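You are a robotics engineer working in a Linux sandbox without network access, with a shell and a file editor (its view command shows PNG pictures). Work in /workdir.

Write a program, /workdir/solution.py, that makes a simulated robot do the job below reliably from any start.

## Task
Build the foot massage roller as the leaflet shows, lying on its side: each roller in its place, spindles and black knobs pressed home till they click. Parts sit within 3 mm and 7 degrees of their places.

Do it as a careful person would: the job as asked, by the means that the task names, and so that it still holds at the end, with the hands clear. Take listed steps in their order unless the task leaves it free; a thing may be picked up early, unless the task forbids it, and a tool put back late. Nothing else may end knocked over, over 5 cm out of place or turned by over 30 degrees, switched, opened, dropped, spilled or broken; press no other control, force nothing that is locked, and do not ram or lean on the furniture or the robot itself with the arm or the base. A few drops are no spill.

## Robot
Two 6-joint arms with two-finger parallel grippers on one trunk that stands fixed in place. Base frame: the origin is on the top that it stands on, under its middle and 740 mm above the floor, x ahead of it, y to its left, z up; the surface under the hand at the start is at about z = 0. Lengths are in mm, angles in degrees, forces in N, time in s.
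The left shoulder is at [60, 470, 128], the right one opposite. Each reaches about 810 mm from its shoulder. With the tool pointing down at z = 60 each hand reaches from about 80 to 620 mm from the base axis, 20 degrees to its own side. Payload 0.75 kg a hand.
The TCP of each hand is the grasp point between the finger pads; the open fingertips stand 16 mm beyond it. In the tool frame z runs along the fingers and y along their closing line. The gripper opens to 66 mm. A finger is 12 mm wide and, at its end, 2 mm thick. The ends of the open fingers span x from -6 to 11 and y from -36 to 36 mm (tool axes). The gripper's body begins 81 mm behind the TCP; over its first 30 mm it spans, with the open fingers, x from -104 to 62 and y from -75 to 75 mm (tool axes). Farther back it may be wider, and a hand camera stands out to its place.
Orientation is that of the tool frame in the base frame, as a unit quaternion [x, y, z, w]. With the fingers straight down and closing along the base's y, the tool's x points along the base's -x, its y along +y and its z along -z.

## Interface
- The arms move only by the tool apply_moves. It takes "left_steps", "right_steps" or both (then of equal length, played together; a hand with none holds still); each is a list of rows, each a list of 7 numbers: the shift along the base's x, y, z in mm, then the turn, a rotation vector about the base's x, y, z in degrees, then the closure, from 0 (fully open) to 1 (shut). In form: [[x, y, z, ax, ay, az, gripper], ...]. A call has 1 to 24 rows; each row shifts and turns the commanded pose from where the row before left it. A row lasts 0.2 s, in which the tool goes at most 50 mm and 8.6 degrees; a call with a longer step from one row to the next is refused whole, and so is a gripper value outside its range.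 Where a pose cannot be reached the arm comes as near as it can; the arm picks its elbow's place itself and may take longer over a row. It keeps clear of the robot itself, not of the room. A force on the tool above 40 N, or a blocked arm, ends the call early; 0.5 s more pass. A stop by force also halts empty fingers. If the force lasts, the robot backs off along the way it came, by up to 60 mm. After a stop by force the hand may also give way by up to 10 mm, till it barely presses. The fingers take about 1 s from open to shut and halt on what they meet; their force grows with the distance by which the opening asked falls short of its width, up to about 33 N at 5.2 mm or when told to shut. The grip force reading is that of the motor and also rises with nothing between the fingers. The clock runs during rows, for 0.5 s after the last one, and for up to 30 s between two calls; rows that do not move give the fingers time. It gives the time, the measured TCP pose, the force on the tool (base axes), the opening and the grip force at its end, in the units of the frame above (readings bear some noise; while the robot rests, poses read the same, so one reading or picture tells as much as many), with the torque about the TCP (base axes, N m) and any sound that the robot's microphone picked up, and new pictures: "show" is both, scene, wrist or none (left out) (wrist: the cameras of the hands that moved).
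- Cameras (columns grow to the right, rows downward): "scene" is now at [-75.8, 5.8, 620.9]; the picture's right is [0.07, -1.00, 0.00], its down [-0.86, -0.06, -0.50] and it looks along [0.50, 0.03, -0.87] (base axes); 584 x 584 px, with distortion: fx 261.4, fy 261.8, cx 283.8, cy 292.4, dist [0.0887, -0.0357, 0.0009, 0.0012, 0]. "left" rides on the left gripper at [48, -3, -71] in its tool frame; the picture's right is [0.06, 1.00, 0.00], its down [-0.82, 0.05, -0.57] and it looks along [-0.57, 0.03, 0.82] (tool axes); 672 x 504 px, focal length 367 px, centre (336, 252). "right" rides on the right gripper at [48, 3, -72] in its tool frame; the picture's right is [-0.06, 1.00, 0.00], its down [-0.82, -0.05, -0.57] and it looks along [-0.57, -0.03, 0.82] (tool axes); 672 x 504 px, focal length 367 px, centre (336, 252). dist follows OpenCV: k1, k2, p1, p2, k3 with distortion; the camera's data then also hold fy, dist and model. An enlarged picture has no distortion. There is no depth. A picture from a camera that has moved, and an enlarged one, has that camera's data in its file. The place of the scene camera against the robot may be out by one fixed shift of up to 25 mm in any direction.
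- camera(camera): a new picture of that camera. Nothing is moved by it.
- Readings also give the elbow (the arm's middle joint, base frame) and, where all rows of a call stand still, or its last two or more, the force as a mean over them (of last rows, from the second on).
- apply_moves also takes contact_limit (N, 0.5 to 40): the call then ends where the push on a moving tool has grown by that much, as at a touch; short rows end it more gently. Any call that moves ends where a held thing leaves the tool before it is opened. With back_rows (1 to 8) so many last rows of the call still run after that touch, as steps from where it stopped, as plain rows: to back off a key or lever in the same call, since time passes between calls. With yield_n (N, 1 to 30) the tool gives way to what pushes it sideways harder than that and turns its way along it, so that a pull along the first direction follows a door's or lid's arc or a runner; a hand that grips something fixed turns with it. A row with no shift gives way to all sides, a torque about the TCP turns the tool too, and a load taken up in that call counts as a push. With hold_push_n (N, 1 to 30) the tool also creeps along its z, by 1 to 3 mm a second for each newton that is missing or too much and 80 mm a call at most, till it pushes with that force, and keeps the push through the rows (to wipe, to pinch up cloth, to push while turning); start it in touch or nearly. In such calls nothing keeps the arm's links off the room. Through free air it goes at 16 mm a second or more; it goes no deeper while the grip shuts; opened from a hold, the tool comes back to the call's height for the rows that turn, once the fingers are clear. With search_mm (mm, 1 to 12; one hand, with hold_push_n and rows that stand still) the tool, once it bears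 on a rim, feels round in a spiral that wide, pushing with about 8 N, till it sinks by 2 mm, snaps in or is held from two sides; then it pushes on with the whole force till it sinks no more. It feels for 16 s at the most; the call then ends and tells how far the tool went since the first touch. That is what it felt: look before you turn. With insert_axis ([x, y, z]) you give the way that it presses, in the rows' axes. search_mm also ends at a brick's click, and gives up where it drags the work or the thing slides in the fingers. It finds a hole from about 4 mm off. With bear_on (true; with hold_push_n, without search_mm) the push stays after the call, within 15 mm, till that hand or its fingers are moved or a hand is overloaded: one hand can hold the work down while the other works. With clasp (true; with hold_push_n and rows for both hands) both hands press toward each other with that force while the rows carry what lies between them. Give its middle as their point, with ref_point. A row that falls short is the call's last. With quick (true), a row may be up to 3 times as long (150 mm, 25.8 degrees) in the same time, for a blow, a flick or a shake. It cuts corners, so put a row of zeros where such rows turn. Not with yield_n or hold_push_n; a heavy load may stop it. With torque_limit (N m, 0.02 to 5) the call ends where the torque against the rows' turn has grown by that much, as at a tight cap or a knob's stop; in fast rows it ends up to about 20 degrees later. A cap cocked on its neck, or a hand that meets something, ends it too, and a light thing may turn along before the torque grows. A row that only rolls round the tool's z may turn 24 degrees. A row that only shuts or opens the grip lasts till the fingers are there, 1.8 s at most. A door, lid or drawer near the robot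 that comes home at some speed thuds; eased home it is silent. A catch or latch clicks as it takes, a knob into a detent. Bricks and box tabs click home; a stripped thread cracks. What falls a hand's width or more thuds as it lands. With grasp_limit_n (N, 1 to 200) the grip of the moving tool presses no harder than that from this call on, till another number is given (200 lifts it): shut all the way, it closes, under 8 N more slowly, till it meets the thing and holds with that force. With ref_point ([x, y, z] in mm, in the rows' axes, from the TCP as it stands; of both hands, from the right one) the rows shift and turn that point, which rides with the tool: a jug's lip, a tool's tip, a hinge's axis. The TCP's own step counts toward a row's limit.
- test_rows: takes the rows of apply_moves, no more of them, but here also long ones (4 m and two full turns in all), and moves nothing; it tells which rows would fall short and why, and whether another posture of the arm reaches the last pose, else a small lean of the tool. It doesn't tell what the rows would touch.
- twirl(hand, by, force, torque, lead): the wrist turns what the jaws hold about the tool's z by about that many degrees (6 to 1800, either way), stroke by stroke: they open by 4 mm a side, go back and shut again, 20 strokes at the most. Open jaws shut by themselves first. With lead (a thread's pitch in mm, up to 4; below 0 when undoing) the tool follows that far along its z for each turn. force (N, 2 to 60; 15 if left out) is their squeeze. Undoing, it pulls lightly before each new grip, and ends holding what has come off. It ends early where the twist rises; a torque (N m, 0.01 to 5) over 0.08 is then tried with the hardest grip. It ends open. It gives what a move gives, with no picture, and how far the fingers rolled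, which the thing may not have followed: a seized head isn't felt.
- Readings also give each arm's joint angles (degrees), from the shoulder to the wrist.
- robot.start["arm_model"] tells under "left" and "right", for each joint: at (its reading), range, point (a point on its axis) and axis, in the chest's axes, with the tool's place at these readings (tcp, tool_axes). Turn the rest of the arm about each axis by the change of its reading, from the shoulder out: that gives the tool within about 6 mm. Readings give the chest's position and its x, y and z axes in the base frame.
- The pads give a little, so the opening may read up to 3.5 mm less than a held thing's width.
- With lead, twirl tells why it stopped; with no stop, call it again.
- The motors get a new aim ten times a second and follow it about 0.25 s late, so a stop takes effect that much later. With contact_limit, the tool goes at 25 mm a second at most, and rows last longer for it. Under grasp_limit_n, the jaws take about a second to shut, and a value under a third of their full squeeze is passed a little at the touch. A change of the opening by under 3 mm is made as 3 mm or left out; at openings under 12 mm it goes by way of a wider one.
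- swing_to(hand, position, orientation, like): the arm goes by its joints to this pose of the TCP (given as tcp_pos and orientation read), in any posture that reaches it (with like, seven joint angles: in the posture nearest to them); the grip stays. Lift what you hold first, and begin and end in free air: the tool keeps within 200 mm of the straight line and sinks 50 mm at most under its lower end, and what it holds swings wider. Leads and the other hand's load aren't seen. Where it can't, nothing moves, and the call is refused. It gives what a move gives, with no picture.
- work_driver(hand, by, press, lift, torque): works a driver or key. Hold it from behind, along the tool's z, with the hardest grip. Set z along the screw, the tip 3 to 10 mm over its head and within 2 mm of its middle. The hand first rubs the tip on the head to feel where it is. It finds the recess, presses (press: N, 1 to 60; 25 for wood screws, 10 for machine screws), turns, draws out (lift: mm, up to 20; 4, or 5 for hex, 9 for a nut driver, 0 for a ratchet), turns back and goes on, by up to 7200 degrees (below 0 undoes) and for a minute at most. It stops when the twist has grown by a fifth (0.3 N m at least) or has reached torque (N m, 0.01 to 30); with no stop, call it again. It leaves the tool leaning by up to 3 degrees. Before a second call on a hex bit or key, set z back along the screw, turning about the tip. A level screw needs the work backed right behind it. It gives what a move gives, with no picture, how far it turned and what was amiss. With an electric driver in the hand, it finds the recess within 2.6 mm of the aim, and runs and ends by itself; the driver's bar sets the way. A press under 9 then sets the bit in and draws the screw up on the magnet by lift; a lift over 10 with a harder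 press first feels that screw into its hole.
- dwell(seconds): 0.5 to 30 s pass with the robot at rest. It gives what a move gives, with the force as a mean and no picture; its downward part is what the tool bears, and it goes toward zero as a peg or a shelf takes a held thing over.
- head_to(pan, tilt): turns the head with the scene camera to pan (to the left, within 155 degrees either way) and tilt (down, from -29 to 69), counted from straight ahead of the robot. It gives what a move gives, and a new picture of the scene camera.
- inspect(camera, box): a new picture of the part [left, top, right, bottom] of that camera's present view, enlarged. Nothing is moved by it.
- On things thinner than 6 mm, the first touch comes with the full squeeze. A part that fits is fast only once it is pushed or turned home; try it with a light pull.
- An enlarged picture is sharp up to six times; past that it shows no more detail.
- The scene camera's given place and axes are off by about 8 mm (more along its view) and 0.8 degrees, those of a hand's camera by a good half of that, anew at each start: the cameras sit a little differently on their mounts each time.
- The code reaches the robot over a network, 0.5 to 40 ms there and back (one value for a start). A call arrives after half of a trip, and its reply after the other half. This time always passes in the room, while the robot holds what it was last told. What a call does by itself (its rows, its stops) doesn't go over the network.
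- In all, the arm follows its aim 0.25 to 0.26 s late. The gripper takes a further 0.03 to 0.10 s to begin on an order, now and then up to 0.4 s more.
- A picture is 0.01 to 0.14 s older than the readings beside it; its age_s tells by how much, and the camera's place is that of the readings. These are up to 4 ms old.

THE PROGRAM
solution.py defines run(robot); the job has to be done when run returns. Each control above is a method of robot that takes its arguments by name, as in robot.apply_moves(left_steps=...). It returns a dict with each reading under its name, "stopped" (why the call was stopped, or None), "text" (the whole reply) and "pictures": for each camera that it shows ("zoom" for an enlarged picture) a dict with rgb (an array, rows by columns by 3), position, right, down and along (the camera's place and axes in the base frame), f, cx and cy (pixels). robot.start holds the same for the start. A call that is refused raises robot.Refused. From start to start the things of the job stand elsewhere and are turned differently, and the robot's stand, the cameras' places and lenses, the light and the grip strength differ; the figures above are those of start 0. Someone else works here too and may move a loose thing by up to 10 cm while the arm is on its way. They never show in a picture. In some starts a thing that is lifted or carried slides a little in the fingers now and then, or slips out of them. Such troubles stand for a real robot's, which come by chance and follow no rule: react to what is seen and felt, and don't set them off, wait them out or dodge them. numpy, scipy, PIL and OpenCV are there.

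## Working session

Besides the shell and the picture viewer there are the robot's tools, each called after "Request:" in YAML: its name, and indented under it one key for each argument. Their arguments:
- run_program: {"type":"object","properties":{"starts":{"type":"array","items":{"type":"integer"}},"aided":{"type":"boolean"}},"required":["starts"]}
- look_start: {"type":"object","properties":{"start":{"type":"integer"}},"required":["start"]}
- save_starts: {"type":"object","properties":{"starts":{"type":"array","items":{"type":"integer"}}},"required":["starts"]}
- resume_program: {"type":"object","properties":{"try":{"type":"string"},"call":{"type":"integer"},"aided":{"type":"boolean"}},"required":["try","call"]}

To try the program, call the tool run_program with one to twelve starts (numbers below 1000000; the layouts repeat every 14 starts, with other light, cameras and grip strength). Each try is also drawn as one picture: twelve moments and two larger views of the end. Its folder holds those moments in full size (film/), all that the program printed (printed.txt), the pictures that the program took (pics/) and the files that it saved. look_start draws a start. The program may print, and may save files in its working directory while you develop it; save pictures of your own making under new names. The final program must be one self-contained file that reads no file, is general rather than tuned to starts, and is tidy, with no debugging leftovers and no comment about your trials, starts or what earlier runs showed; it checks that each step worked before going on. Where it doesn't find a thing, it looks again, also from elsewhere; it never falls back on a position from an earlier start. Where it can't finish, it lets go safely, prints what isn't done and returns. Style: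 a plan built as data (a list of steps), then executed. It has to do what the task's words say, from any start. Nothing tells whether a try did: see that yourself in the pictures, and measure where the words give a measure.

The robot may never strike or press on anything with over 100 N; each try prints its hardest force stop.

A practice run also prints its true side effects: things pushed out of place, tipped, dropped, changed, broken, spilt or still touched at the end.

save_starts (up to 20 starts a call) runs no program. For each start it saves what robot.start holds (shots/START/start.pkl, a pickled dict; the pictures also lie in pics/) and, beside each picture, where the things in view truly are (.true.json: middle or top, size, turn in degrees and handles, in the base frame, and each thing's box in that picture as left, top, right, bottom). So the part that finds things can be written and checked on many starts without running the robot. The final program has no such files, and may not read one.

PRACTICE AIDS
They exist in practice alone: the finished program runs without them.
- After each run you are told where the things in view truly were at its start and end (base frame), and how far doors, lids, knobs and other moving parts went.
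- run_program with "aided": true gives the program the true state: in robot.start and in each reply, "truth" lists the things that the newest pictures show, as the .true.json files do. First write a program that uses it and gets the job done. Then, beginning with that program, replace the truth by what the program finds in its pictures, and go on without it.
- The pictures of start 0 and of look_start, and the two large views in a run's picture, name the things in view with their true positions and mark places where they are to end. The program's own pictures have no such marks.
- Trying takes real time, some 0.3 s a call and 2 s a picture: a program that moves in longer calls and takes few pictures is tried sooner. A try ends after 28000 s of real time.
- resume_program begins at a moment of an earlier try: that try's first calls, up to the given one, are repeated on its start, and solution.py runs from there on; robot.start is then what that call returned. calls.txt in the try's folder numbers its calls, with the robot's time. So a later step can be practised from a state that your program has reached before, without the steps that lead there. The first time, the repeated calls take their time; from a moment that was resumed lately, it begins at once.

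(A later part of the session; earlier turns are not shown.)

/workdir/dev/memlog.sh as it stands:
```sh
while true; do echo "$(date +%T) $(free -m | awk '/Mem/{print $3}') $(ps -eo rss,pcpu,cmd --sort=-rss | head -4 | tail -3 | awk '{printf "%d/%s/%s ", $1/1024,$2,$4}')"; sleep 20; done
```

```bash
cd /workdir/dev; pkill -f memlog.sh; cat src/00_head.py src/10_shapes.py
```

```text
"""Builds the foot massage roller on its dark cheek, in the order of the leaflet.

Lengths are in mm. Poses are 4 x 4 matrices in the base frame. A twist is a shift
(mm) followed by a rotation vector (rad).
"""
import contextlib
import functools
import itertools
from collections import Counter, namedtuple

import cv2
import numpy as np
from scipy.spatial.transform import Rotation

DEG = np.pi / 180


class Setback(Exception):
    """An attempt at a step went wrong; the step may be tried again."""


class Gone(Setback):
    """A part is not where it was seen."""

    def __init__(self, thing):
        super().__init__(f"the {thing.kind} is no longer where it was")


# ---------------------------------------------------------------- geometry

def shift(x=0.0, y=0.0, z=0.0):
    pose = np.eye(4)
    pose[:3, 3] = x, y, z
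    return pose


def turn(axis, degrees):
    i, j = {"x": (1, 2), "y": (2, 0), "z": (0, 1)}[axis]
    pose = np.eye(4)
    pose[i, i] = pose[j, j] = np.cos(degrees * DEG)
    pose[j, i] = np.sin(degrees * DEG)
    pose[i, j] = -pose[j, i]
    return pose


def frame(rotation, position):
    pose = shift(*position)
    pose[:3, :3] = rotation
    return pose


def inverse(pose):
    return frame(pose[:3, :3].T, -pose[:3, 3] @ pose[:3, :3])


def carry(pose, points):
    return np.asarray(points, float) @ pose[:3, :3].T + pose[:3, 3]


def screw(twist, pivot=np.zeros(3)):
    """The motion that turns about the pivot and shifts it."""
    rotation = Rotation.from_rotvec(twist[3:]).as_matrix()
    return frame(rotation, pivot + twist[:3] - rotation @ pivot)


def twist_between(start, goal):
    rotation = Rotation.from_matrix(goal[:3, :3] @ start[:3, :3].T)
    return np.r_[goal[:3, 3] - start[:3, 3], rotation.as_rotvec()]


def about(twists, old, new):
    """Twists (columns) about one pivot, told about another."""
    return np.vstack([twists[:3] + np.cross(twists[3:].T, new - old).T, twists[3:]])


def sigmas(shifts, degrees):
    """A twist's worth of tolerances or uncertainties."""
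    return np.r_[np.ones(3) * shifts, np.ones(3) * degrees * DEG]


def unit(vectors):
    return vectors / np.maximum(np.linalg.norm(vectors, axis=-1, keepdims=True), 1e-9)


def span(low, high, step):
    return np.linspace(low, high, max(2, int(np.ceil(abs(high - low) / step)) + 1))


def grid(*axes):
    return np.stack(np.meshgrid(*axes, indexing="ij"), -1).reshape(-1, len(axes))


def ring(radius, z, step):
    """Points round a level circle, and their outward directions; a bore has a radius below zero."""
    angles = span(0, 2 * np.pi, step / max(abs(radius), step))[:-1]
    outward = np.c_[np.cos(angles), np.sin(angles), 0 * angles]
    return outward * radius + [0, 0, z], outward


def ramp(value, low, high):
    return np.clip((value - low) / (high - low), 0, 1)


# ---------------------------------------------------------------- shapes of the parts

class Shape:
    """A solid of one colour, standing on z = 0.

    skin holds points all over it, marks the middles of its bores, and creases the
    points, outward directions and upward senses of its sharp level edges.
    """

    def __init__(self, colour, skin, creases, marks):
        self.colour, self.skin, self.marks = colour, skin, np.array(marks, float).reshape(-1, 3)
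        self.low, self.high = skin.min(0), skin.max(0)
        self.height = self.high[2]
        self.middle = np.array([0, 0, self.height / 2])
        self.crease_points, self.crease_outward = map(np.vstack, zip(*creases))

    def edges(self, eye):
        """Points on the edges that an eye may see, with their normals across the view."""
        along = np.cross([0, 0, 1], self.crease_outward)
        normals = unit(np.cross(along, self.crease_points - eye))
        upper = np.where(self.crease_points[:, 2:] > self.height / 2, 1, -1)
        away = self.crease_outward + upper * [0, 0, 1]
        return self.crease_points, normals * np.sign((normals * away).sum(1, keepdims=True))


class Turned(Shape):
    """A solid of revolution: profile lists (z, radius), rims its sharp edges; bumps may stand out from it."""

    def __init__(self, colour, profile, rims, bore=0.0, bumps=0.0):
        profile = np.array(profile, float)
        self.z, self.radius = profile.T
        self.bore, self.bumps, height = bore, bumps, self.z[-1]
        creases = [ring(radius, z, 0.7) for z, radius in rims]
        circles = [(self.radius_at(z) + bumps, z) for z in span(0, height, 1.5)]
        circles += [(r, height) for r in span(0, self.radius[-1], 1.5)]
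        circles += [(r, 0) for r in span(0, self.radius[0], 1.5)]
        skin = np.vstack([ring(r, z, 1.5)[0] for r, z in circles])
        super().__init__(colour, skin, creases, [0, 0, height])
        lengths = np.r_[0, np.cumsum(np.linalg.norm(np.diff(profile, axis=0), axis=1))]
        steps = span(0, lengths[-1], lengths[-1] / 500)
        wall = np.c_[np.interp(steps, lengths, self.z), np.interp(steps, lengths, self.radius)]
        slopes = cv2.GaussianBlur(np.gradient(wall, axis=0), (1, 0), 0, sigmaY=7, borderType=cv2.BORDER_REPLICATE)
        normals = unit(slopes[:, ::-1] * [-1, 1])
        telling = (abs(np.gradient(normals[:, 0])) > 1e-4) | (np.arange(len(wall)) % 14 == 0)  # few where it is straight
        self.wall, self.wall_normals = wall[telling], normals[telling]

    def radius_at(self, z):
        return np.interp(z, self.z, self.radius, left=-1, right=-1)

    def contains(self, points):
        radius = np.hypot(points[..., 0], points[..., 1])
        return (radius >= self.bore) & (radius < self.radius_at(points[..., 2]))

    def edges(self, eye):
        """The sharp edges, and the lines along which the view grazes the wall."""
        (z, radius), (up, out) = self.wall.T, self.wall_normals.T
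        cosine = (radius * out + (z - eye[2]) * up) / (np.hypot(*eye[:2]) * out + 1e-9)
        grazed = np.flatnonzero((abs(cosine) < 1) & (self.bumps == 0))
        angles = np.arctan2(eye[1], eye[0]) + np.outer([1, -1], np.arccos(cosine[grazed])).ravel()
        outward, both = np.c_[np.cos(angles), np.sin(angles)], np.tile(grazed, 2)
        points, normals = super().edges(eye)
        return (np.vstack([points, np.c_[outward * radius[both, None], z[both]]]),
                np.vstack([normals, np.c_[outward * out[both, None], up[both]]]))


class Roller(Turned):
    def __init__(self, colour, height, radius, bumps=0.0):
        rims = [(0, radius(0)), (height, radius(height)), (1, -5.6), (height - 1, -5.6)]
        super().__init__(colour, [(z, radius(z)) for z in span(0, height, 0.5)], rims, 5.6, bumps)


class Board(Shape):
    """A flat board with an anticlockwise outline and round holes."""

    def __init__(self, colour, outline, height, holes=(), mouth=0.0):
        outline = np.array(outline, float)
        self.corner = outline.min(0) - 1
        self.plan = np.zeros(((outline.max(0) - self.corner) * 4 + 5).astype(int)[::-1], np.uint8)
        cv2.fillPoly(self.plan, [np.round((outline - self.corner) * 4).astype(np.int32)], 1)
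        creases, sides = [], []
        for a, b in zip(outline, np.roll(outline, -1, 0)):
            line = a + (b - a) * span(0, 1, 1.5 / np.linalg.norm(b - a))[:-1, None]
            outward = np.tile(unit(np.array([b[1] - a[1], a[0] - b[0], 0])), (len(line), 1))
            sides += [np.c_[line, np.full(len(line), z)] for z in span(0, height, 3)]
            creases += [(np.c_[line, np.full(len(line), z)][1::2], outward[1::2]) for z in (0, height)]
        for x, y in holes:
            points, outward = ring(-mouth, height, 0.7)
            creases.append((points + [x, y, 0], outward))
        self.height = height
        faces = grid(*(span(low, high, 1.5) for low, high in zip(outline.min(0), outline.max(0))), [0, height])
        skin = np.vstack(sides + [faces[self.contains(faces)]])
        super().__init__(colour, skin, creases, [(x, y, height) for x, y in holes])

    def contains(self, points):
        cells = np.round((points[..., :2] - self.corner) * 4).astype(int)
        cells = np.clip(cells, 0, np.array(self.plan.shape[::-1]) - 1)
        return (self.plan[cells[..., 1], cells[..., 0]] > 0) & (points[..., 2] >= 0) & (points[..., 2] <= self.height)


HOLES = [(-75, 0), (-25, 5), (25, 5), (75, 0)]
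CHEEK = [(-100, -19), (-98, -31), (-72, -31), (-60, -19), (60, -19), (72, -31), (98, -31), (100, -19)]
CHEEK += [(100 * np.cos(a), 14 + 10 * np.sin(a)) for a in span(0, np.pi, 0.2)]
RACK_HOLES = [(-66, 0), (-22, 0), (22, 0), (66, 0)]
RACK_SLOTS = [shift(x, y, 6) for x, y in RACK_HOLES]
SHAPES = {
    "dark cheek": Board("dark", CHEEK, 16, HOLES, 5.4),
    "pale cheek": Board("pale", CHEEK, 14, HOLES, 5.7),
    "rack": Board("brown", [(-90, -30), (90, -30), (90, 30), (-90, 30)], 40, RACK_HOLES, 5.5),
    "spindle": Turned("pale", [(0, 3.5), (1.5, 5), (142.5, 5), (144, 3.5)], [(0, 3.5), (1.5, 5), (144, 3.5)]),
    "ball roller": Roller("dark", 36, lambda z: np.sqrt(18.4 ** 2 - 0.672 * (z - 18) ** 2)),
    "ribbed roller": Roller("pale", 36, lambda z: 14.3 + 2.7 * abs(np.sin(np.pi * z / 18))),
    "studded roller": Roller("red", 36, lambda z: 14.2, bumps=2.8),
    "spool roller": Roller("green", 54, lambda z: 13 + 4 * (z / 27 - 1) ** 2),
    "knob": Turned("black", [(0, 12)] + [(10 + 9 * np.sin(a) ** 0.9, 12 * np.cos(a) ** 0.9) for a in span(0, 1.5, 0.1)],
                   [(0, 12), (0, -5.5), (10, 12)]),
}


class Thing:
    """A part somewhere in the room; pieces lists the kinds and places of all that is joined in it."""

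    def __init__(self, kind, pose, pieces=None):
        self.kind, self.pose, self.shape = kind, pose, SHAPES[kind]
        self.pieces = pieces or [(kind, np.eye(4))]

    def at(self, pose):
        return Thing(self.kind, pose, self.pieces)

    def with_pieces(self, pieces):
        return Thing(self.kind, self.pose, self.pieces[:1] + pieces)

    @property
    def middle(self):
        return carry(self.pose, self.shape.middle)

    @property
    def upright(self):
        return self.pose[2, 2] > 0.9

    @property
    def solids(self):
        return [(SHAPES[kind], self.pose @ place) for kind, place in self.pieces]

    @property
    def skin(self):
        return np.vstack([carry(pose, shape.skin) for shape, pose in self.solids])

    def clashes_with(self, other):
        core = carry(self.pose, self.shape.skin[::9] * 0.8 + self.shape.middle * 0.2)
        return any(shape.contains(carry(inverse(pose), core)).mean() > 0.3 for shape, pose in other.solids)


def one_of(things, kind):
    return next((thing for thing in things if thing.kind == kind), None)


def rays_blocked(eye, points, solids, beyond=-1.0):
    """Which rays from the eye meet one of the solids before they are that far past their point."""
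    blocked = np.zeros(len(points), bool)
    for shape, pose in solids:
        origin = carry(inverse(pose), eye)
        rays = carry(inverse(pose), points) - origin
        length = np.linalg.norm(rays, axis=1)
        rays = rays / length[:, None] + 1e-9
        a, b = (shape.low - origin) / rays, (shape.high - origin) / rays
        enter = np.maximum(np.minimum(a, b).max(1), 0)
        leave = np.minimum(np.maximum(a, b).min(1), length + beyond)
        near = np.flatnonzero((enter < leave) & ~blocked)
        steps = np.linspace(enter[near], leave[near], 26)[1:-1]
        blocked[near] = shape.contains(origin + rays[near] * steps[..., None]).any(0)
    return blocked


# ---------------------------------------------------------------- shape of the hand
# The hand's frame has the tool's axes and lies between the very ends of the fingers.

FINGERTIP = shift(3.2, 0, 16)
FINGER_SECTIONS = np.array([  # z, x from, x to, y from, y to (y counted from the pad)
    [-88, -24, 17, 6.5, 27], [-66, -32, 25, 6, 27], [-46, -24, 15, 4, 24],
    [-16, -11.7, 8.3, 1.4, 9], [0, -5.3, 5.3, 0, 2]])
HAND_BLOCKS = [  # rail, its top plate, camera, second camera mount, motor, wrist
    ((-25, 18), (-77, 77), (-117, -89)), ((-41, 28), (-52, 52), (-125, -114)),
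    ((18, 58), (-13, 13), (-118, -89)), ((-122, -40), (-25, 25), (-154, -110)),
    ((-45, 25), (-25, 25), (-160, -116)), ((-38, 32), (-35, 35), (-245, -160))]


def finger_section(z, gap):
    x0, x1, y0, y1 = (np.interp(z, FINGER_SECTIONS[:, 0], FINGER_SECTIONS[:, i]) for i in range(1, 5))
    return (x0, x1), (y0 + gap / 2, y1 + gap / 2), (z, z)


def block_skin(block, step):
    points = grid(*(span(low, high, step) for low, high in block))
    return np.unique(points[np.isclose(points[:, :, None], np.array(block)).any((1, 2))], axis=0)


@functools.lru_cache(64)
def hand_skin(gap):
    finger = np.vstack([block_skin(finger_section(z, gap), 7) for z in span(-88, 0, 6)])
    return np.vstack([finger, finger * [1, -1, 1]] + [block_skin(block, 9) for block in HAND_BLOCKS])
```

```bash
cd /workdir/dev; cat src/20_views.py
```

```text
# ---------------------------------------------------------------- pictures

MAT_COLOUR = np.array([95, 125, 155], np.float32)


def given_pose(picture):
    axes = np.c_[picture["right"], picture["down"], picture["along"]]
    return frame(Rotation.from_matrix(axes).as_matrix(), picture["position"])


def colour_masks(image):
    """How well each pixel fits each of the colours on the table, from 0 to 1."""
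    red, green, blue = cv2.split(np.log((image + 6) / (MAT_COLOUR + 6)))
    unlike_mat = np.hypot(red - green, green - blue)
    hue = np.arctan2(green - blue, red - green) / DEG
    light = image.mean(2) / MAT_COLOUR.mean()

    def hues(low, high):
        return ramp(hue, low - 2, low + 2) * (1 - ramp(hue, high - 2, high + 2))

    greyish = hues(5, 80) * (1 - ramp(unlike_mat, 0.42, 0.5))
    masks = {
        "mat": (1 - ramp(unlike_mat, 0.1, 0.18)) * ramp(light, 0.15, 0.25),
        "red": hues(-5, 28) * ramp(unlike_mat, 0.15, 0.35),
        "dark": hues(27, 48) * ramp(unlike_mat, 0.22, 0.4) * (1 - ramp(light, 1.0, 1.3)),
        "pale": hues(48, 80) * ramp(unlike_mat, 0.25, 0.42) * ramp(light, 0.12, 0.25),
        "brown": hues(38, 65) * ramp(unlike_mat, 0.22, 0.4),
        "green": hues(80, 170) * ramp(unlike_mat, 0.1, 0.2),
        "black": greyish * ramp(unlike_mat, 0.08, 0.18) * (1 - ramp(light, 0.65, 0.9)),
        "white": greyish * ramp(unlike_mat, 0.2, 0.28) * ramp(light, 0.95, 1.15)}
    return {name: mask.astype(np.float32) for name, mask in masks.items()}


def sample(image, pixels, outside=0, method=cv2.INTER_LINEAR):
    if not pixels.size:
        return np.zeros(pixels.shape[:-1] + image.shape[2:])
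    table = np.clip(pixels, -9, 9999).astype(np.float32).reshape(len(pixels), -1, 2)
    return cv2.remap(image, table, None, method, borderValue=outside).reshape(pixels.shape[:-1] + image.shape[2:])


def paint_hull(mask, pixels, value, margin=0):
    hull = cv2.convexHull(np.round(np.clip(pixels, -9999, 9999)).astype(np.int32))
    cv2.fillConvexPoly(mask, hull, value)
    cv2.polylines(mask, [hull], True, value, 2 * margin + 1)


def balanced(rgb):
    """The picture with its exposure and colour cast set right by the table's mat."""
    image = rgb.astype(np.float32)
    pixels = cv2.blur(image, (4, 4))[::4, ::4].reshape(-1, 3)
    bluish = pixels[(pixels[:, 2] > 1.1 * pixels[:, 0] + 3) & (pixels[:, 2] > pixels[:, 1]) & (pixels[:, 1] > 45)]
    return image * (MAT_COLOUR / np.median(bluish, 0) if len(bluish) > 100 else 1)


class Lens:
    """A camera without distortion at some pose; hidden marks the pixels that tell nothing."""

    def __init__(self, picture, pose):
        self.pose, self.focal = pose, picture["f"]
        self.centre = np.array([picture["cx"], picture["cy"]]) - 0.5
        self.hidden = np.zeros(picture["rgb"].shape[:2], np.uint8)

    @property
    def eye(self):
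        return self.pose[:3, 3]

    def project(self, points):
        local = (points - self.eye) @ self.pose[:3, :3]
        return local[..., :2] / np.maximum(local[..., 2:], 1e-3) * self.focal + self.centre

    def pixel_rates(self, points, pivot=np.zeros(3)):
        """How the pixels of the points answer a twist about the pivot."""
        local = (points - self.eye) @ self.pose[:3, :3]
        across = self.pose[:3, :2].T - (local[:, :2] / local[:, 2:])[..., None] * self.pose[:3, 2]
        rates = across * (self.focal / local[:, 2])[:, None, None]
        return np.concatenate([rates, np.cross((points - pivot)[:, None], rates)], 2)

    def at_height(self, pixels, z):
        rays = np.c_[(pixels - self.centre) / self.focal, np.ones(len(pixels))] @ self.pose[:3, :3].T
        return self.eye + rays * (self.eye[2] - z) / np.maximum(-rays[:, 2:], 0.05)

    def pixels_per_mm(self, point):
        return self.focal / max((point - self.eye) @ self.pose[:3, 2], 20)

    def shows(self, points):
        return sample(self.hidden, self.project(points), 1, cv2.INTER_NEAREST) == 0

    def hide_fingers(self, hand, gap):
        levels = [-66, -46, -16, 0]
        for side, pair in itertools.product((1, -1), zip(levels, levels[1:])):
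            corners = np.vstack([grid(*finger_section(z, gap)) for z in pair]) * [1, side, 1]
            paint_hull(self.hidden, self.project(carry(hand, corners)), 1, 4)


class View(Lens):
    """A picture, sorted into colours."""

    def __init__(self, picture, pose):
        super().__init__(picture, pose)
        self.image = cv2.GaussianBlur(balanced(picture["rgb"]), (0, 0), 0.7)
        self.masks = colour_masks(cv2.GaussianBlur(self.image, (0, 0), 0.8))
        self.lens, self.blurred = Lens(picture, pose), {}

    def mask(self, colour, blur):
        """The colour's mask, blurred, and undecided where the picture tells nothing."""
        if (colour, blur) not in self.blurred:
            mask = np.where(self.hidden, np.float32(0.3), self.masks[colour])
            self.blurred[colour, blur] = cv2.GaussianBlur(mask, (0, 0), blur)
        return self.blurred[colour, blur]

    def near_edges(self, blur):
        """One on the picture's edges, fading to zero beside them."""
        if blur not in self.blurred:
            edges = cv2.Canny(np.uint8(np.log(self.image / 40 + 1).clip(0, 2.1) * 120), 10, 24, L2gradient=True)
            distance = cv2.distanceTransform(np.uint8(edges == 0), cv2.DIST_L2, 3)
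            self.blurred[blur] = np.where(self.hidden, np.float32(0.4), np.exp(-0.5 * (distance / (1.5 * blur)) ** 2))
        return self.blurred[blur]


# ---------------------------------------------------------------- fitting a thing to a picture

Outline = namedtuple("Outline", "points normals colours rim")


class Fit(namedtuple("Fit", "thing edges colour share surprise")):
    """A thing as a picture shows it: how well its edges and colours fit, what share of it is in sight,
    and how far it is from where it was expected, in standard deviations."""

    @property
    def merit(self):
        return (self.edges + self.colour) / 2 * ramp(self.share, 0.08, 0.2)

    @property
    def credit(self):
        return self.merit - min(0.008 * self.surprise ** 2, 0.1)


def outline_of(thing, view, others, most=450):
    """The thing's edges that nothing stands in front of; rim marks those where its colour ends."""
    solids, parts = thing.solids, []
    for shape, pose in solids:
        points, normals = shape.edges(carry(inverse(pose), view.eye))
        parts.append((carry(pose, points), normals @ pose[:3, :3].T, np.full(len(points), shape.colour)))
    points, normals, colours = map(np.concatenate, zip(*parts))
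    cells = np.c_[view.project(points) / max(1.2 * view.pixels_per_mm(thing.middle), 2), points @ view.pose[:3, 2] / 12]
    some = np.unique(np.floor(cells) @ [1e8, 1e4, 1], return_index=True)[1]
    some = np.random.default_rng(0).permutation(some)
    if len(some) > 2 * most:
        some = some[np.argsort(~view.shows(points[some]), kind="stable")]
    solids, clear = solids + [solid for other in others for solid in other.solids], []
    for batch in np.split(some, range(2 * most, len(some), 2 * most)):
        if not clear or (len(clear) < most / 2 and view.shows(points[batch[:1]])[0]):
            clear += list(batch[~rays_blocked(view.eye, points[batch] + 0.3 * normals[batch], solids, -1.5)])
    points, normals, colours = points[clear], normals[clear], colours[clear]
    rim = np.ones(len(points), bool)
    for colour in set(colours):
        own = colours == colour
        alike = [solid for solid in solids if solid[0].colour == colour]
        rim[own] = ~rays_blocked(view.eye, points[own] + 2 * normals[own], alike, 300)
    return Outline(points, normals, colours, rim)


def swept(view, points, twists, pivot):
    """The pixels of the points after each of the twists."""
    rotations = Rotation.from_rotvec(twists[:, 3:]).as_matrix().transpose(0, 2, 1)
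    return view.project((points - pivot) @ rotations + pivot + twists[:, None, :3])


def colour_scores(view, outline, twists, pivot, blur):
    """For each twist of an outline: is there its colour inside it, and none outside?"""
    reach = max(2 * blur / view.pixels_per_mm(pivot), 1.2)
    chosen = np.flatnonzero(outline.rim)[:120]
    scores = np.zeros(len(twists))
    for colour in set(outline.colours[chosen]):
        own = chosen[outline.colours[chosen] == colour]
        for offset, weight in ((-min(reach, 4), 1), (reach, -0.6)):
            pixels = swept(view, outline.points[own] + offset * outline.normals[own], twists, pivot)
            scores += weight * sample(view.mask(colour, blur), pixels, 0.3).sum(1)
    return scores / max(len(chosen), 1)


def search(view, thing, spread, others, tries=300, seed=0):
    """Finds the thing roughly, by colours and edges. The columns of spread are twists of one standard deviation."""
    random = np.random.default_rng(seed)
    outline, pivot = outline_of(thing, view, others, 200), thing.middle
    if not outline.rim.any():
        return thing
    rates = view.pixel_rates(outline.points[:40], pivot) @ spread
    best, scatter = np.zeros(spread.shape[1]), np.eye(spread.shape[1])
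    for _ in range(12):
        width = np.sqrt(np.median(((rates @ scatter) ** 2).sum((1, 2))))
        if width < 1.5:
            break
        samples = np.vstack([best, best + random.standard_normal((tries, len(best))) @ scatter.T])
        twists, blur = samples @ spread.T, 2 ** int(np.clip(np.log2(width / 3), 0, 3))
        scores = colour_scores(view, outline, twists, pivot, blur) - 0.004 * (samples ** 2).sum(1)
        scores += 0.7 * sample(view.near_edges(blur), swept(view, outline.points[:120], twists, pivot), 0.4).mean(1)
        leaders = samples[np.argsort(-scores)[:20]]
        best = leaders[0]
        scatter = np.linalg.cholesky(0.6 * np.cov(leaders.T) + 0.1 * scatter @ scatter.T)
    return thing.at(screw(spread @ best, pivot) @ thing.pose)


def nearest_edges(view, outline, reach):
    """Looks across the outline for edges: their distance in pixels, their strength, and the normals."""
    pixels = view.project(outline.points)
    normals = unit(view.project(outline.points + 0.1 * outline.normals) - pixels)
    steps = np.arange(-2 * reach - 3, 2 * reach + 4) / 2
    lines = pixels[:, None] + steps[:, None] * normals[:, None]
    along = normals[:, None, ::-1] * [1, -1]
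    profile = sum(sample(view.image, lines + k * along) for k in (-1.5, 0, 1.5)) / 3
    slope = np.linalg.norm(profile[:, 2:] - profile[:, :-2], axis=2)
    level = np.linalg.norm(profile[:, 1:-1], axis=2) + 40
    peak = (slope[:, 1:-1] >= slope[:, :-2]) & (slope[:, 1:-1] > slope[:, 2:])
    contrast = slope[:, 1:-1] / level[:, 1:-1] * peak
    index = np.argmax(np.sqrt(contrast) * np.exp(-0.5 * (steps[2:-2] / reach) ** 2), 1)
    rows = np.arange(len(pixels))
    before, top, after = (slope[rows, index + k] for k in range(3))
    distance = steps[index + 2] + np.clip(0.25 * (after - before) / (2 * top - before - after + 1e-6), -0.5, 0.5)
    return distance, ramp(contrast[rows, index], 0.008, 0.035), normals


def fit_edges(view, thing, expected, spread, others):
    """Draws the thing's outline onto the picture's edges, held loosely to the expected pose."""
    pivot = expected.middle
    state = np.linalg.lstsq(spread, twist_between(expected.pose @ shift(*thing.shape.middle),
                                                  thing.pose @ shift(*thing.shape.middle)), rcond=None)[0]
    fine = max(0.7, 0.25 * view.pixels_per_mm(pivot))
    for reach, renew in ((5, True), (4, False), (3, True), (3, False), (2, False), (2, False)):
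        moved = expected.at(screw(spread @ state, pivot) @ expected.pose)
        if renew:
            whole, start = outline_of(moved, view, others), moved.pose
        motion = moved.pose @ inverse(start)
        outline = whole._replace(points=carry(motion, whole.points))
        shown = view.shows(outline.points)
        outline = Outline(*(field[shown] for field in outline))
        if shown.sum() < 15:
            return Fit(expected, 0.0, 0.0, 0.0, 0.0)
        distance, strength, normals = nearest_edges(view, outline, int(round(reach * max(fine, 1))))
        rates = np.einsum("ni,nij->nj", normals, view.pixel_rates(outline.points, moved.middle)) @ spread
        step = np.zeros(len(state))
        for scale in np.array([2, 1, 0.5, 0.5]) * reach * fine / 2:
            weights = strength / (1 + ((distance - rates @ step) / scale) ** 2) ** 2 / (2 * fine) ** 2
            information = rates.T @ (rates * weights[:, None]) + np.eye(len(state))
            step = np.linalg.solve(information, rates.T @ (weights * distance) - state)
        state = state + step
    edges = np.mean(strength * np.exp(-0.5 * ((distance - rates @ step) / (1.3 * fine)) ** 2))
    colour = colour_scores(view, outline, np.zeros((1, 6)), moved.middle, 1)[0]
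    share = shown.sum() / min(len(shown), 300)
    return Fit(expected.at(screw(spread @ state, pivot) @ expected.pose), edges, colour, share, np.linalg.norm(state))


def track(view, thing, spread, others=(), searches=1, widening=1):
    """The best fit of a thing that is about where it is expected; if that is poor, the search is widened."""
    guesses = [search(view, thing, spread, others, 300 * searches, seed) for seed in range(searches)]
    fits = [fit_edges(view, guess, thing, spread, others) for guess in guesses + [thing] * (searches > 1)]
    for seed in range(2 * (widening > 1 and max(fit.merit for fit in fits) < 0.75)):
        guess = search(view, thing, widening * spread, others, 2000, seed)
        fits.append(fit_edges(view, guess, thing, widening * spread, others))
        fits[-1] = fits[-1]._replace(surprise=1 + widening * fits[-1].surprise)
    return max(fits, key=lambda fit: fit.credit)


def on_table(mm, degrees):
    return np.diag(sigmas([mm, mm, 0.3], [0.15, 0.15, degrees]))
```

```bash
cd /workdir/dev; cat src/30_arm.py
```

```text
# ---------------------------------------------------------------- the arms

UPPER_ARM, FOREARM, WRIST_TO_TCP = np.array([59.55, 0, 300]), 300.0, 199.8
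FULL_GAP = 66.0
JOINT_FRICTION = np.array([0.37, 0.62, 0.43, 0.14, 0.15, 0.28]) * DEG  # how far a joint trails its aim
JOINT_SCATTER = np.array([0.10, 0.14, 0.16, 0.11, 0.08, 0.18]) * DEG
JOINT_STIFFNESS = np.array([4, 5, 5, 1, 1, 1]) * 1000 / DEG  # N mm / rad
LAG_TRUST = np.array([0.5, 0.55, 0.6, 0.35, 0.35, 0.45])
JOINT_SETS = [list(joints) for n in range(1, 7) for joints in itertools.combinations(range(6), n)]
# What the readings may be off by: joint zeros, joints giving under weight, the camera's mount, the arm's foot.
ARM_ERRORS = np.r_[np.array([1.5, 1.5, 1.5, 3, 2, 3]) * DEG, np.full(6, 0.25 * DEG), sigmas(5, 0.5), [1.5] * 3]


class Linkage:
    """The geometry of one arm, and the errors of its readings as far as they are known."""

    def __init__(self, side, start):
        self.side, self.inward = side, -1 if side == "left" else 1
        self.shoulder = np.array([60, -470 * self.inward, start["chest position"][2]])
        self.berth = shift(300, -450 * self.inward, 245) @ pointing(5 * self.inward)
        self.errors = np.zeros(len(ARM_ERRORS))
        self.picture = start["pictures"][side]
        self.mount = inverse(self.chain(self.angles_read(start))[0]) @ given_pose(self.picture)

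    def chain(self, angles):
        """The pose of the TCP as the motors reckon it, and a point on each joint's axis, and the axes."""
        pose, points, axes = np.eye(4), [], []
        links = (self.shoulder, (0, 0, 0), UPPER_ARM, (0, 0, FOREARM), (0, 0, 0), (0, 0, 0))
        for link, axis, angle in zip(links, "zyyzyz", angles):
            pose = pose @ shift(*link) @ turn(axis, angle / DEG)
            points.append(pose[:3, 3])
            axes.append(pose[:3, "xyz".index(axis)])
        return pose @ shift(z=WRIST_TO_TCP), np.array(points), np.array(axes)

    def rates(self, angles, pivot):
        """The twist about the pivot that each joint makes."""
        _, points, axes = self.chain(angles)
        return np.c_[np.cross(axes, pivot - points), axes].T

    def angles_read(self, reply):
        """The joint angles, made finer by the other readings."""
        signs = [self.inward, 1, 1, self.inward, 1, self.inward]
        angles = np.delete(reply[f"{self.side}_joint angles"], 2) * signs * DEG
        tcp, points, _ = self.chain(angles)
        read = frame(Rotation.from_quat(reply[f"{self.side}_orientation"]).as_matrix(), reply[f"{self.side}_tcp_pos"])
        rates = np.vstack([np.eye(6), self.rates(angles, tcp[:3, 3]), self.rates(angles, points[2])[:3] * (np.arange(6) < 2)])
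        misses = np.r_[np.zeros(6), twist_between(tcp, read), reply[f"{self.side}_elbow"] - points[2]]
        noise = np.r_[np.full(6, 0.03 * DEG), sigmas(0.06, 0.04), [0.1] * 3]
        return angles + np.linalg.lstsq(rates / noise[:, None], misses / noise, rcond=None)[0]

    def weight_torques(self, angles):
        tcp, points, axes = self.chain(angles)
        masses = ((0.8, (points[1] + points[2]) / 2, 1), (0.75, (points[2] + points[3]) / 2, 2),
                  (0.75, points[3] + 75 * tcp[:3, 2], 5))
        return sum((axes[:, 1] * (place - points)[:, 0] - axes[:, 0] * (place - points)[:, 1])
                   * (np.arange(6) <= last) * mass * 0.00981 for mass, place, last in masses)

    def bend(self, angles):
        return self.errors[:6] + self.errors[6:12] * self.weight_torques(angles)

    def hand_at(self, angles):
        return shift(*self.errors[18:]) @ self.chain(angles + self.bend(angles))[0] @ FINGERTIP

    @property
    def camera_on_hand(self):
        return inverse(FINGERTIP) @ self.mount @ screw(self.errors[12:18])

    def camera_rates(self, angles):
        """The twist of the camera, about the origin, that each of the errors makes."""
        joints = self.rates(angles + self.bend(angles), -self.errors[18:])
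        camera = self.hand_at(angles) @ self.camera_on_hand
        axes = camera[:3, :3]
        mount = np.block([[axes, np.cross(camera[:3, 3], axes.T).T], [0 * axes, axes]])
        return np.c_[joints, joints * self.weight_torques(angles), mount, np.eye(6, 3)]

    def solve(self, hands):
        """Joint readings for one or many poses of the hand, without the give under weight."""
        tcp = hands @ inverse(FINGERTIP)
        x, y, z = np.moveaxis(tcp[..., :3, 3] - WRIST_TO_TCP * tcp[..., :3, 2] - self.shoulder - self.errors[18:], -1, 0)
        upper, crook = np.linalg.norm(UPPER_ARM), np.arctan2(UPPER_ARM[0], UPPER_ARM[2])
        elbow = np.arccos(np.clip((x * x + y * y + z * z - upper ** 2 - FOREARM ** 2) / (2 * upper * FOREARM), -1, 1))
        lean = np.arctan2(np.hypot(x, y), z) - np.arctan2(FOREARM * np.sin(elbow), upper + FOREARM * np.cos(elbow))
        swing, pitch = np.arctan2(y, x), lean + elbow
        along = np.stack([np.sin(pitch) * np.cos(swing), np.sin(pitch) * np.sin(swing), np.cos(pitch)], -1)
        side = np.stack([-np.sin(swing), np.cos(swing), 0 * swing], -1)
        rest = np.stack([np.cross(side, along), side, along], -2) @ tcp[..., :3, :3]
        return np.stack([swing, lean - crook, elbow + crook, np.arctan2(rest[..., 1, 2], rest[..., 0, 2]),
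                         np.arccos(np.clip(rest[..., 2, 2], -1, 1)),
                         np.arctan2(rest[..., 2, 1], -rest[..., 2, 0])], -1) - self.errors[:6]

    def angles_for(self, hand):
        angles = self.solve(hand)
        return angles - self.errors[6:12] * self.weight_torques(angles)

    def leeway(self, hands):
        """How many degrees the joints have to spare in these poses."""
        swing, lean, elbow, roll, flex, spin = np.moveaxis(self.solve(hands), -1, 0) / DEG
        return np.min([75.3 - swing * self.inward, swing * self.inward + 55, 62 - lean, lean + 90, (elbow - 36) / 4,
                       160 - elbow, 160 - abs(roll), flex - 20, 121 - flex, 168 - abs(spin)], 0)

    def strain(self, hands, slack=0.0):
        """How awkward the poses are for the arm; infinite where they are out of its reach."""
        swing, _, elbow, roll, flex, spin = np.moveaxis(self.solve(hands), -1, 0) / DEG
        strain = sum(np.maximum(excess, 0) ** 2 for excess in (
            (swing * self.inward - 70) / 5, (70 - elbow) / 16, (elbow - 135) / 15, (abs(roll) - 30) / 70,
            (55 - flex) / 20, (flex - 110) / 10, (abs(spin) - 60) / 90))
        return np.where(self.leeway(hands) + slack > 0, strain, np.inf)

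    def forearm_skin(self, hand):
        _, points, axes = self.chain(self.solve(hand) + self.errors[:6])
        line = np.linspace(points[2], points[3], 20)
        return np.vstack([line + axes[2] * aside - [0, 0, 35] for aside in (-30, -15, 0, 15, 30)])


class Arm(Linkage):
    """Moves one arm. Its joints are soft, so it keeps count of how far each trails its aim."""

    def __init__(self, robot, side):
        super().__init__(side, robot.start)
        self.robot, self.lag, self.closure, self.clicks = robot, np.zeros(6), 0.0, 0
        self.load = None  # the thing in the fingers, in the hand's frame
        self.take_readings(robot.start)

    def take_readings(self, reply):
        self.angles = self.angles_read(reply)
        self.gap = reply[f"{self.side}_finger_gap"]
        self.push = reply[f"{self.side}_ft_force"][2]
        self.clicks += "snap" in str(reply.get("heard"))

    @property
    def hand(self):
        return self.hand_at(self.angles)

    @property
    def aim(self):
        return self.angles + self.lag

    def send(self, aims, free=True, **limits):
        """Leads the joints' aims through these angles; a stop on the way is a setback.

        Where the hand is free, the way that the joints really go tells something about their lag.
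        """
        rows, last = [], self.aim
        for aim in aims:
            size = twist_between(self.chain(last)[0], self.chain(aim)[0]) / sigmas(40, 7)
            pieces = int(max(np.linalg.norm(size[:3]), np.linalg.norm(size[3:]))) + 1
            poses = [self.chain(angles)[0] for angles in np.linspace(last, aim, pieces + 1)]
            rows += [twist_between(a, b) / sigmas(1, 1) for a, b in zip(poses, poses[1:])]
            last = aim
        rows = [[*map(float, row), self.closure] for row in rows + [np.zeros(6)]]
        before = expected = self.angles
        for aim in aims:
            expected = np.clip(expected, aim - JOINT_FRICTION, aim + JOINT_FRICTION)
        for first in range(0, len(rows), 24):
            reply = self.robot.apply_moves(**{f"{self.side}_steps": rows[first:first + 24]}, **limits)
            self.take_readings(reply)
            if reply["stopped"]:
                self.lag = np.zeros(6)
            if self.load and self.gap < 4:
                kind, self.load = self.load.kind, None
                raise Setback(f"the {kind} slipped out of the fingers")
            if reply["stopped"]:
                raise Setback(f"the {self.side} arm was stopped: {reply['stopped']}")
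        trust = 0.8 if abs(self.angles - before).max() > 3 * DEG else LAG_TRUST
        self.lag = last - self.angles + free * trust * (self.angles - expected)

    def follow(self, hands, **limits):
        path = [self.angles] + [self.angles_for(hand) for hand in hands]
        aims, lag = [], self.lag
        for a, b in zip(path, path[1:]):
            lag = np.where(abs(b - a) > 0.1 * DEG, np.sign(b - a) * JOINT_FRICTION, lag)
            aims.append(b + lag)
        self.send(aims, **limits)

    def line(self, goal, step=20, **limits):
        start = self.hand
        way = twist_between(start, goal)
        count = int(max(np.linalg.norm(way[:3]) / step, np.linalg.norm(way[3:]) / (5 * DEG))) + 1
        hands = np.array([screw(way * (k + 1) / count, start[:3, 3]) @ start for k in range(count)])
        if self.leeway(goal) < min(-2.5, self.leeway(start)):
            raise Setback("that is out of the arm's reach")
        self.follow(hands, **limits)

    def miss(self, goal, point=(0, 0, 0)):
        return twist_between(self.hand @ shift(*point), goal @ shift(*point))

    def nudge(self, goal, point, tolerance, free=True):
        """One small step toward the goal. Each joint that moves adds scatter, so it moves only those worth it."""
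        miss = self.miss(goal, point) / tolerance
        rates = self.rates(self.angles + self.errors[:6], carry(self.hand, point)) / tolerance[:, None]

        def outcome(joints):
            used = rates[:, joints]
            turns = np.linalg.solve(used.T @ used + np.eye(len(joints)) / (3 * DEG) ** 2, used.T @ miss)
            reverses = np.sign(turns) * self.lag[joints] < 0.3 * JOINT_FRICTION[joints]
            scatter = used * JOINT_SCATTER[joints] * np.where(reverses, 1.2, 1)
            return ((used @ turns - miss) ** 2).sum() + (scatter ** 2).sum() + 0.25 * len(joints), joints, turns

        _, joints, turns = min(map(outcome, JOINT_SETS), key=lambda result: result[0])
        aim = self.angles + np.clip(self.lag, -0.6 * JOINT_FRICTION, 0.6 * JOINT_FRICTION)
        aim[joints] = self.angles[joints] + turns + np.sign(turns) * JOINT_FRICTION[joints]
        self.send([aim], free)

    def settle(self, goal, tolerance, point=(0, 0, 0), tries=14):
        """Brings a point of the hand within tolerance of where the goal puts it."""
        for attempt in range(tries):
            if np.all(abs(self.miss(goal, point)) < tolerance * (1 + attempt / tries)):
                return
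            self.nudge(goal, point, tolerance)

    def shoulder_arc(self, point):
        """How a point of the hand moves for each radian that the shoulder leans."""
        return self.rates(self.angles + self.errors[:6], carry(self.hand, point))[:3, 1]

    def dip(self, point, depth):
        """Lowers a point of the hand by the shoulder alone, which strays least."""
        lean = -depth / self.shoulder_arc(point)[2]
        aim = self.aim
        aim[1] = self.angles[1] + lean + np.sign(lean) * JOINT_FRICTION[1]
        self.send([aim], free=False)

    def relax(self):
        """Stops pushing on whatever the hand touches."""
        if np.any(abs(self.lag) > 1.2 * JOINT_FRICTION):
            self.send([self.angles + np.clip(self.lag, -0.8 * JOINT_FRICTION, 0.8 * JOINT_FRICTION)])

    def bear_down(self, point, step=4, most=28):
        """Pushes straight down with a point of the hand, by steps of so many newtons, till something clicks."""
        turns = -step * self.rates(self.angles + self.errors[:6], carry(self.hand, point))[2] / JOINT_STIFFNESS
        first, lag, clicks, start = self.aim, self.lag, self.clicks, self.hand
        aim = first
        while self.clicks == clicks and np.all(abs(aim - first) <= abs(turns) * (most / step - 0.5)):
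            aim = aim + turns
            self.send([aim], free=False)
            if np.linalg.norm(self.miss(start, point)) > 9:
                break
        self.send(np.linspace(aim, first, 5)[1:])
        self.lag = lag
        if self.clicks == clicks:
            raise Setback("no click was heard")

    def grip(self, gap):
        self.closure = float(np.clip(1 - gap / FULL_GAP, 0, 1))
        self.send([self.aim])

    def lens(self):
        lens = Lens(self.picture, self.hand @ self.camera_on_hand)
        lens.hide_fingers(self.hand, self.gap)
        return lens

    def look(self):
        lens = self.lens()
        view = View(self.robot.camera(camera=self.side)["pictures"][self.side], lens.pose)
        view.hidden = lens.hidden
        return view


def pointing(heading, tilt=0.0):
    """A hand that points down, its camera looking along the heading, and tilted that way."""
    return turn("z", heading) @ turn("y", 180 - tilt)
```

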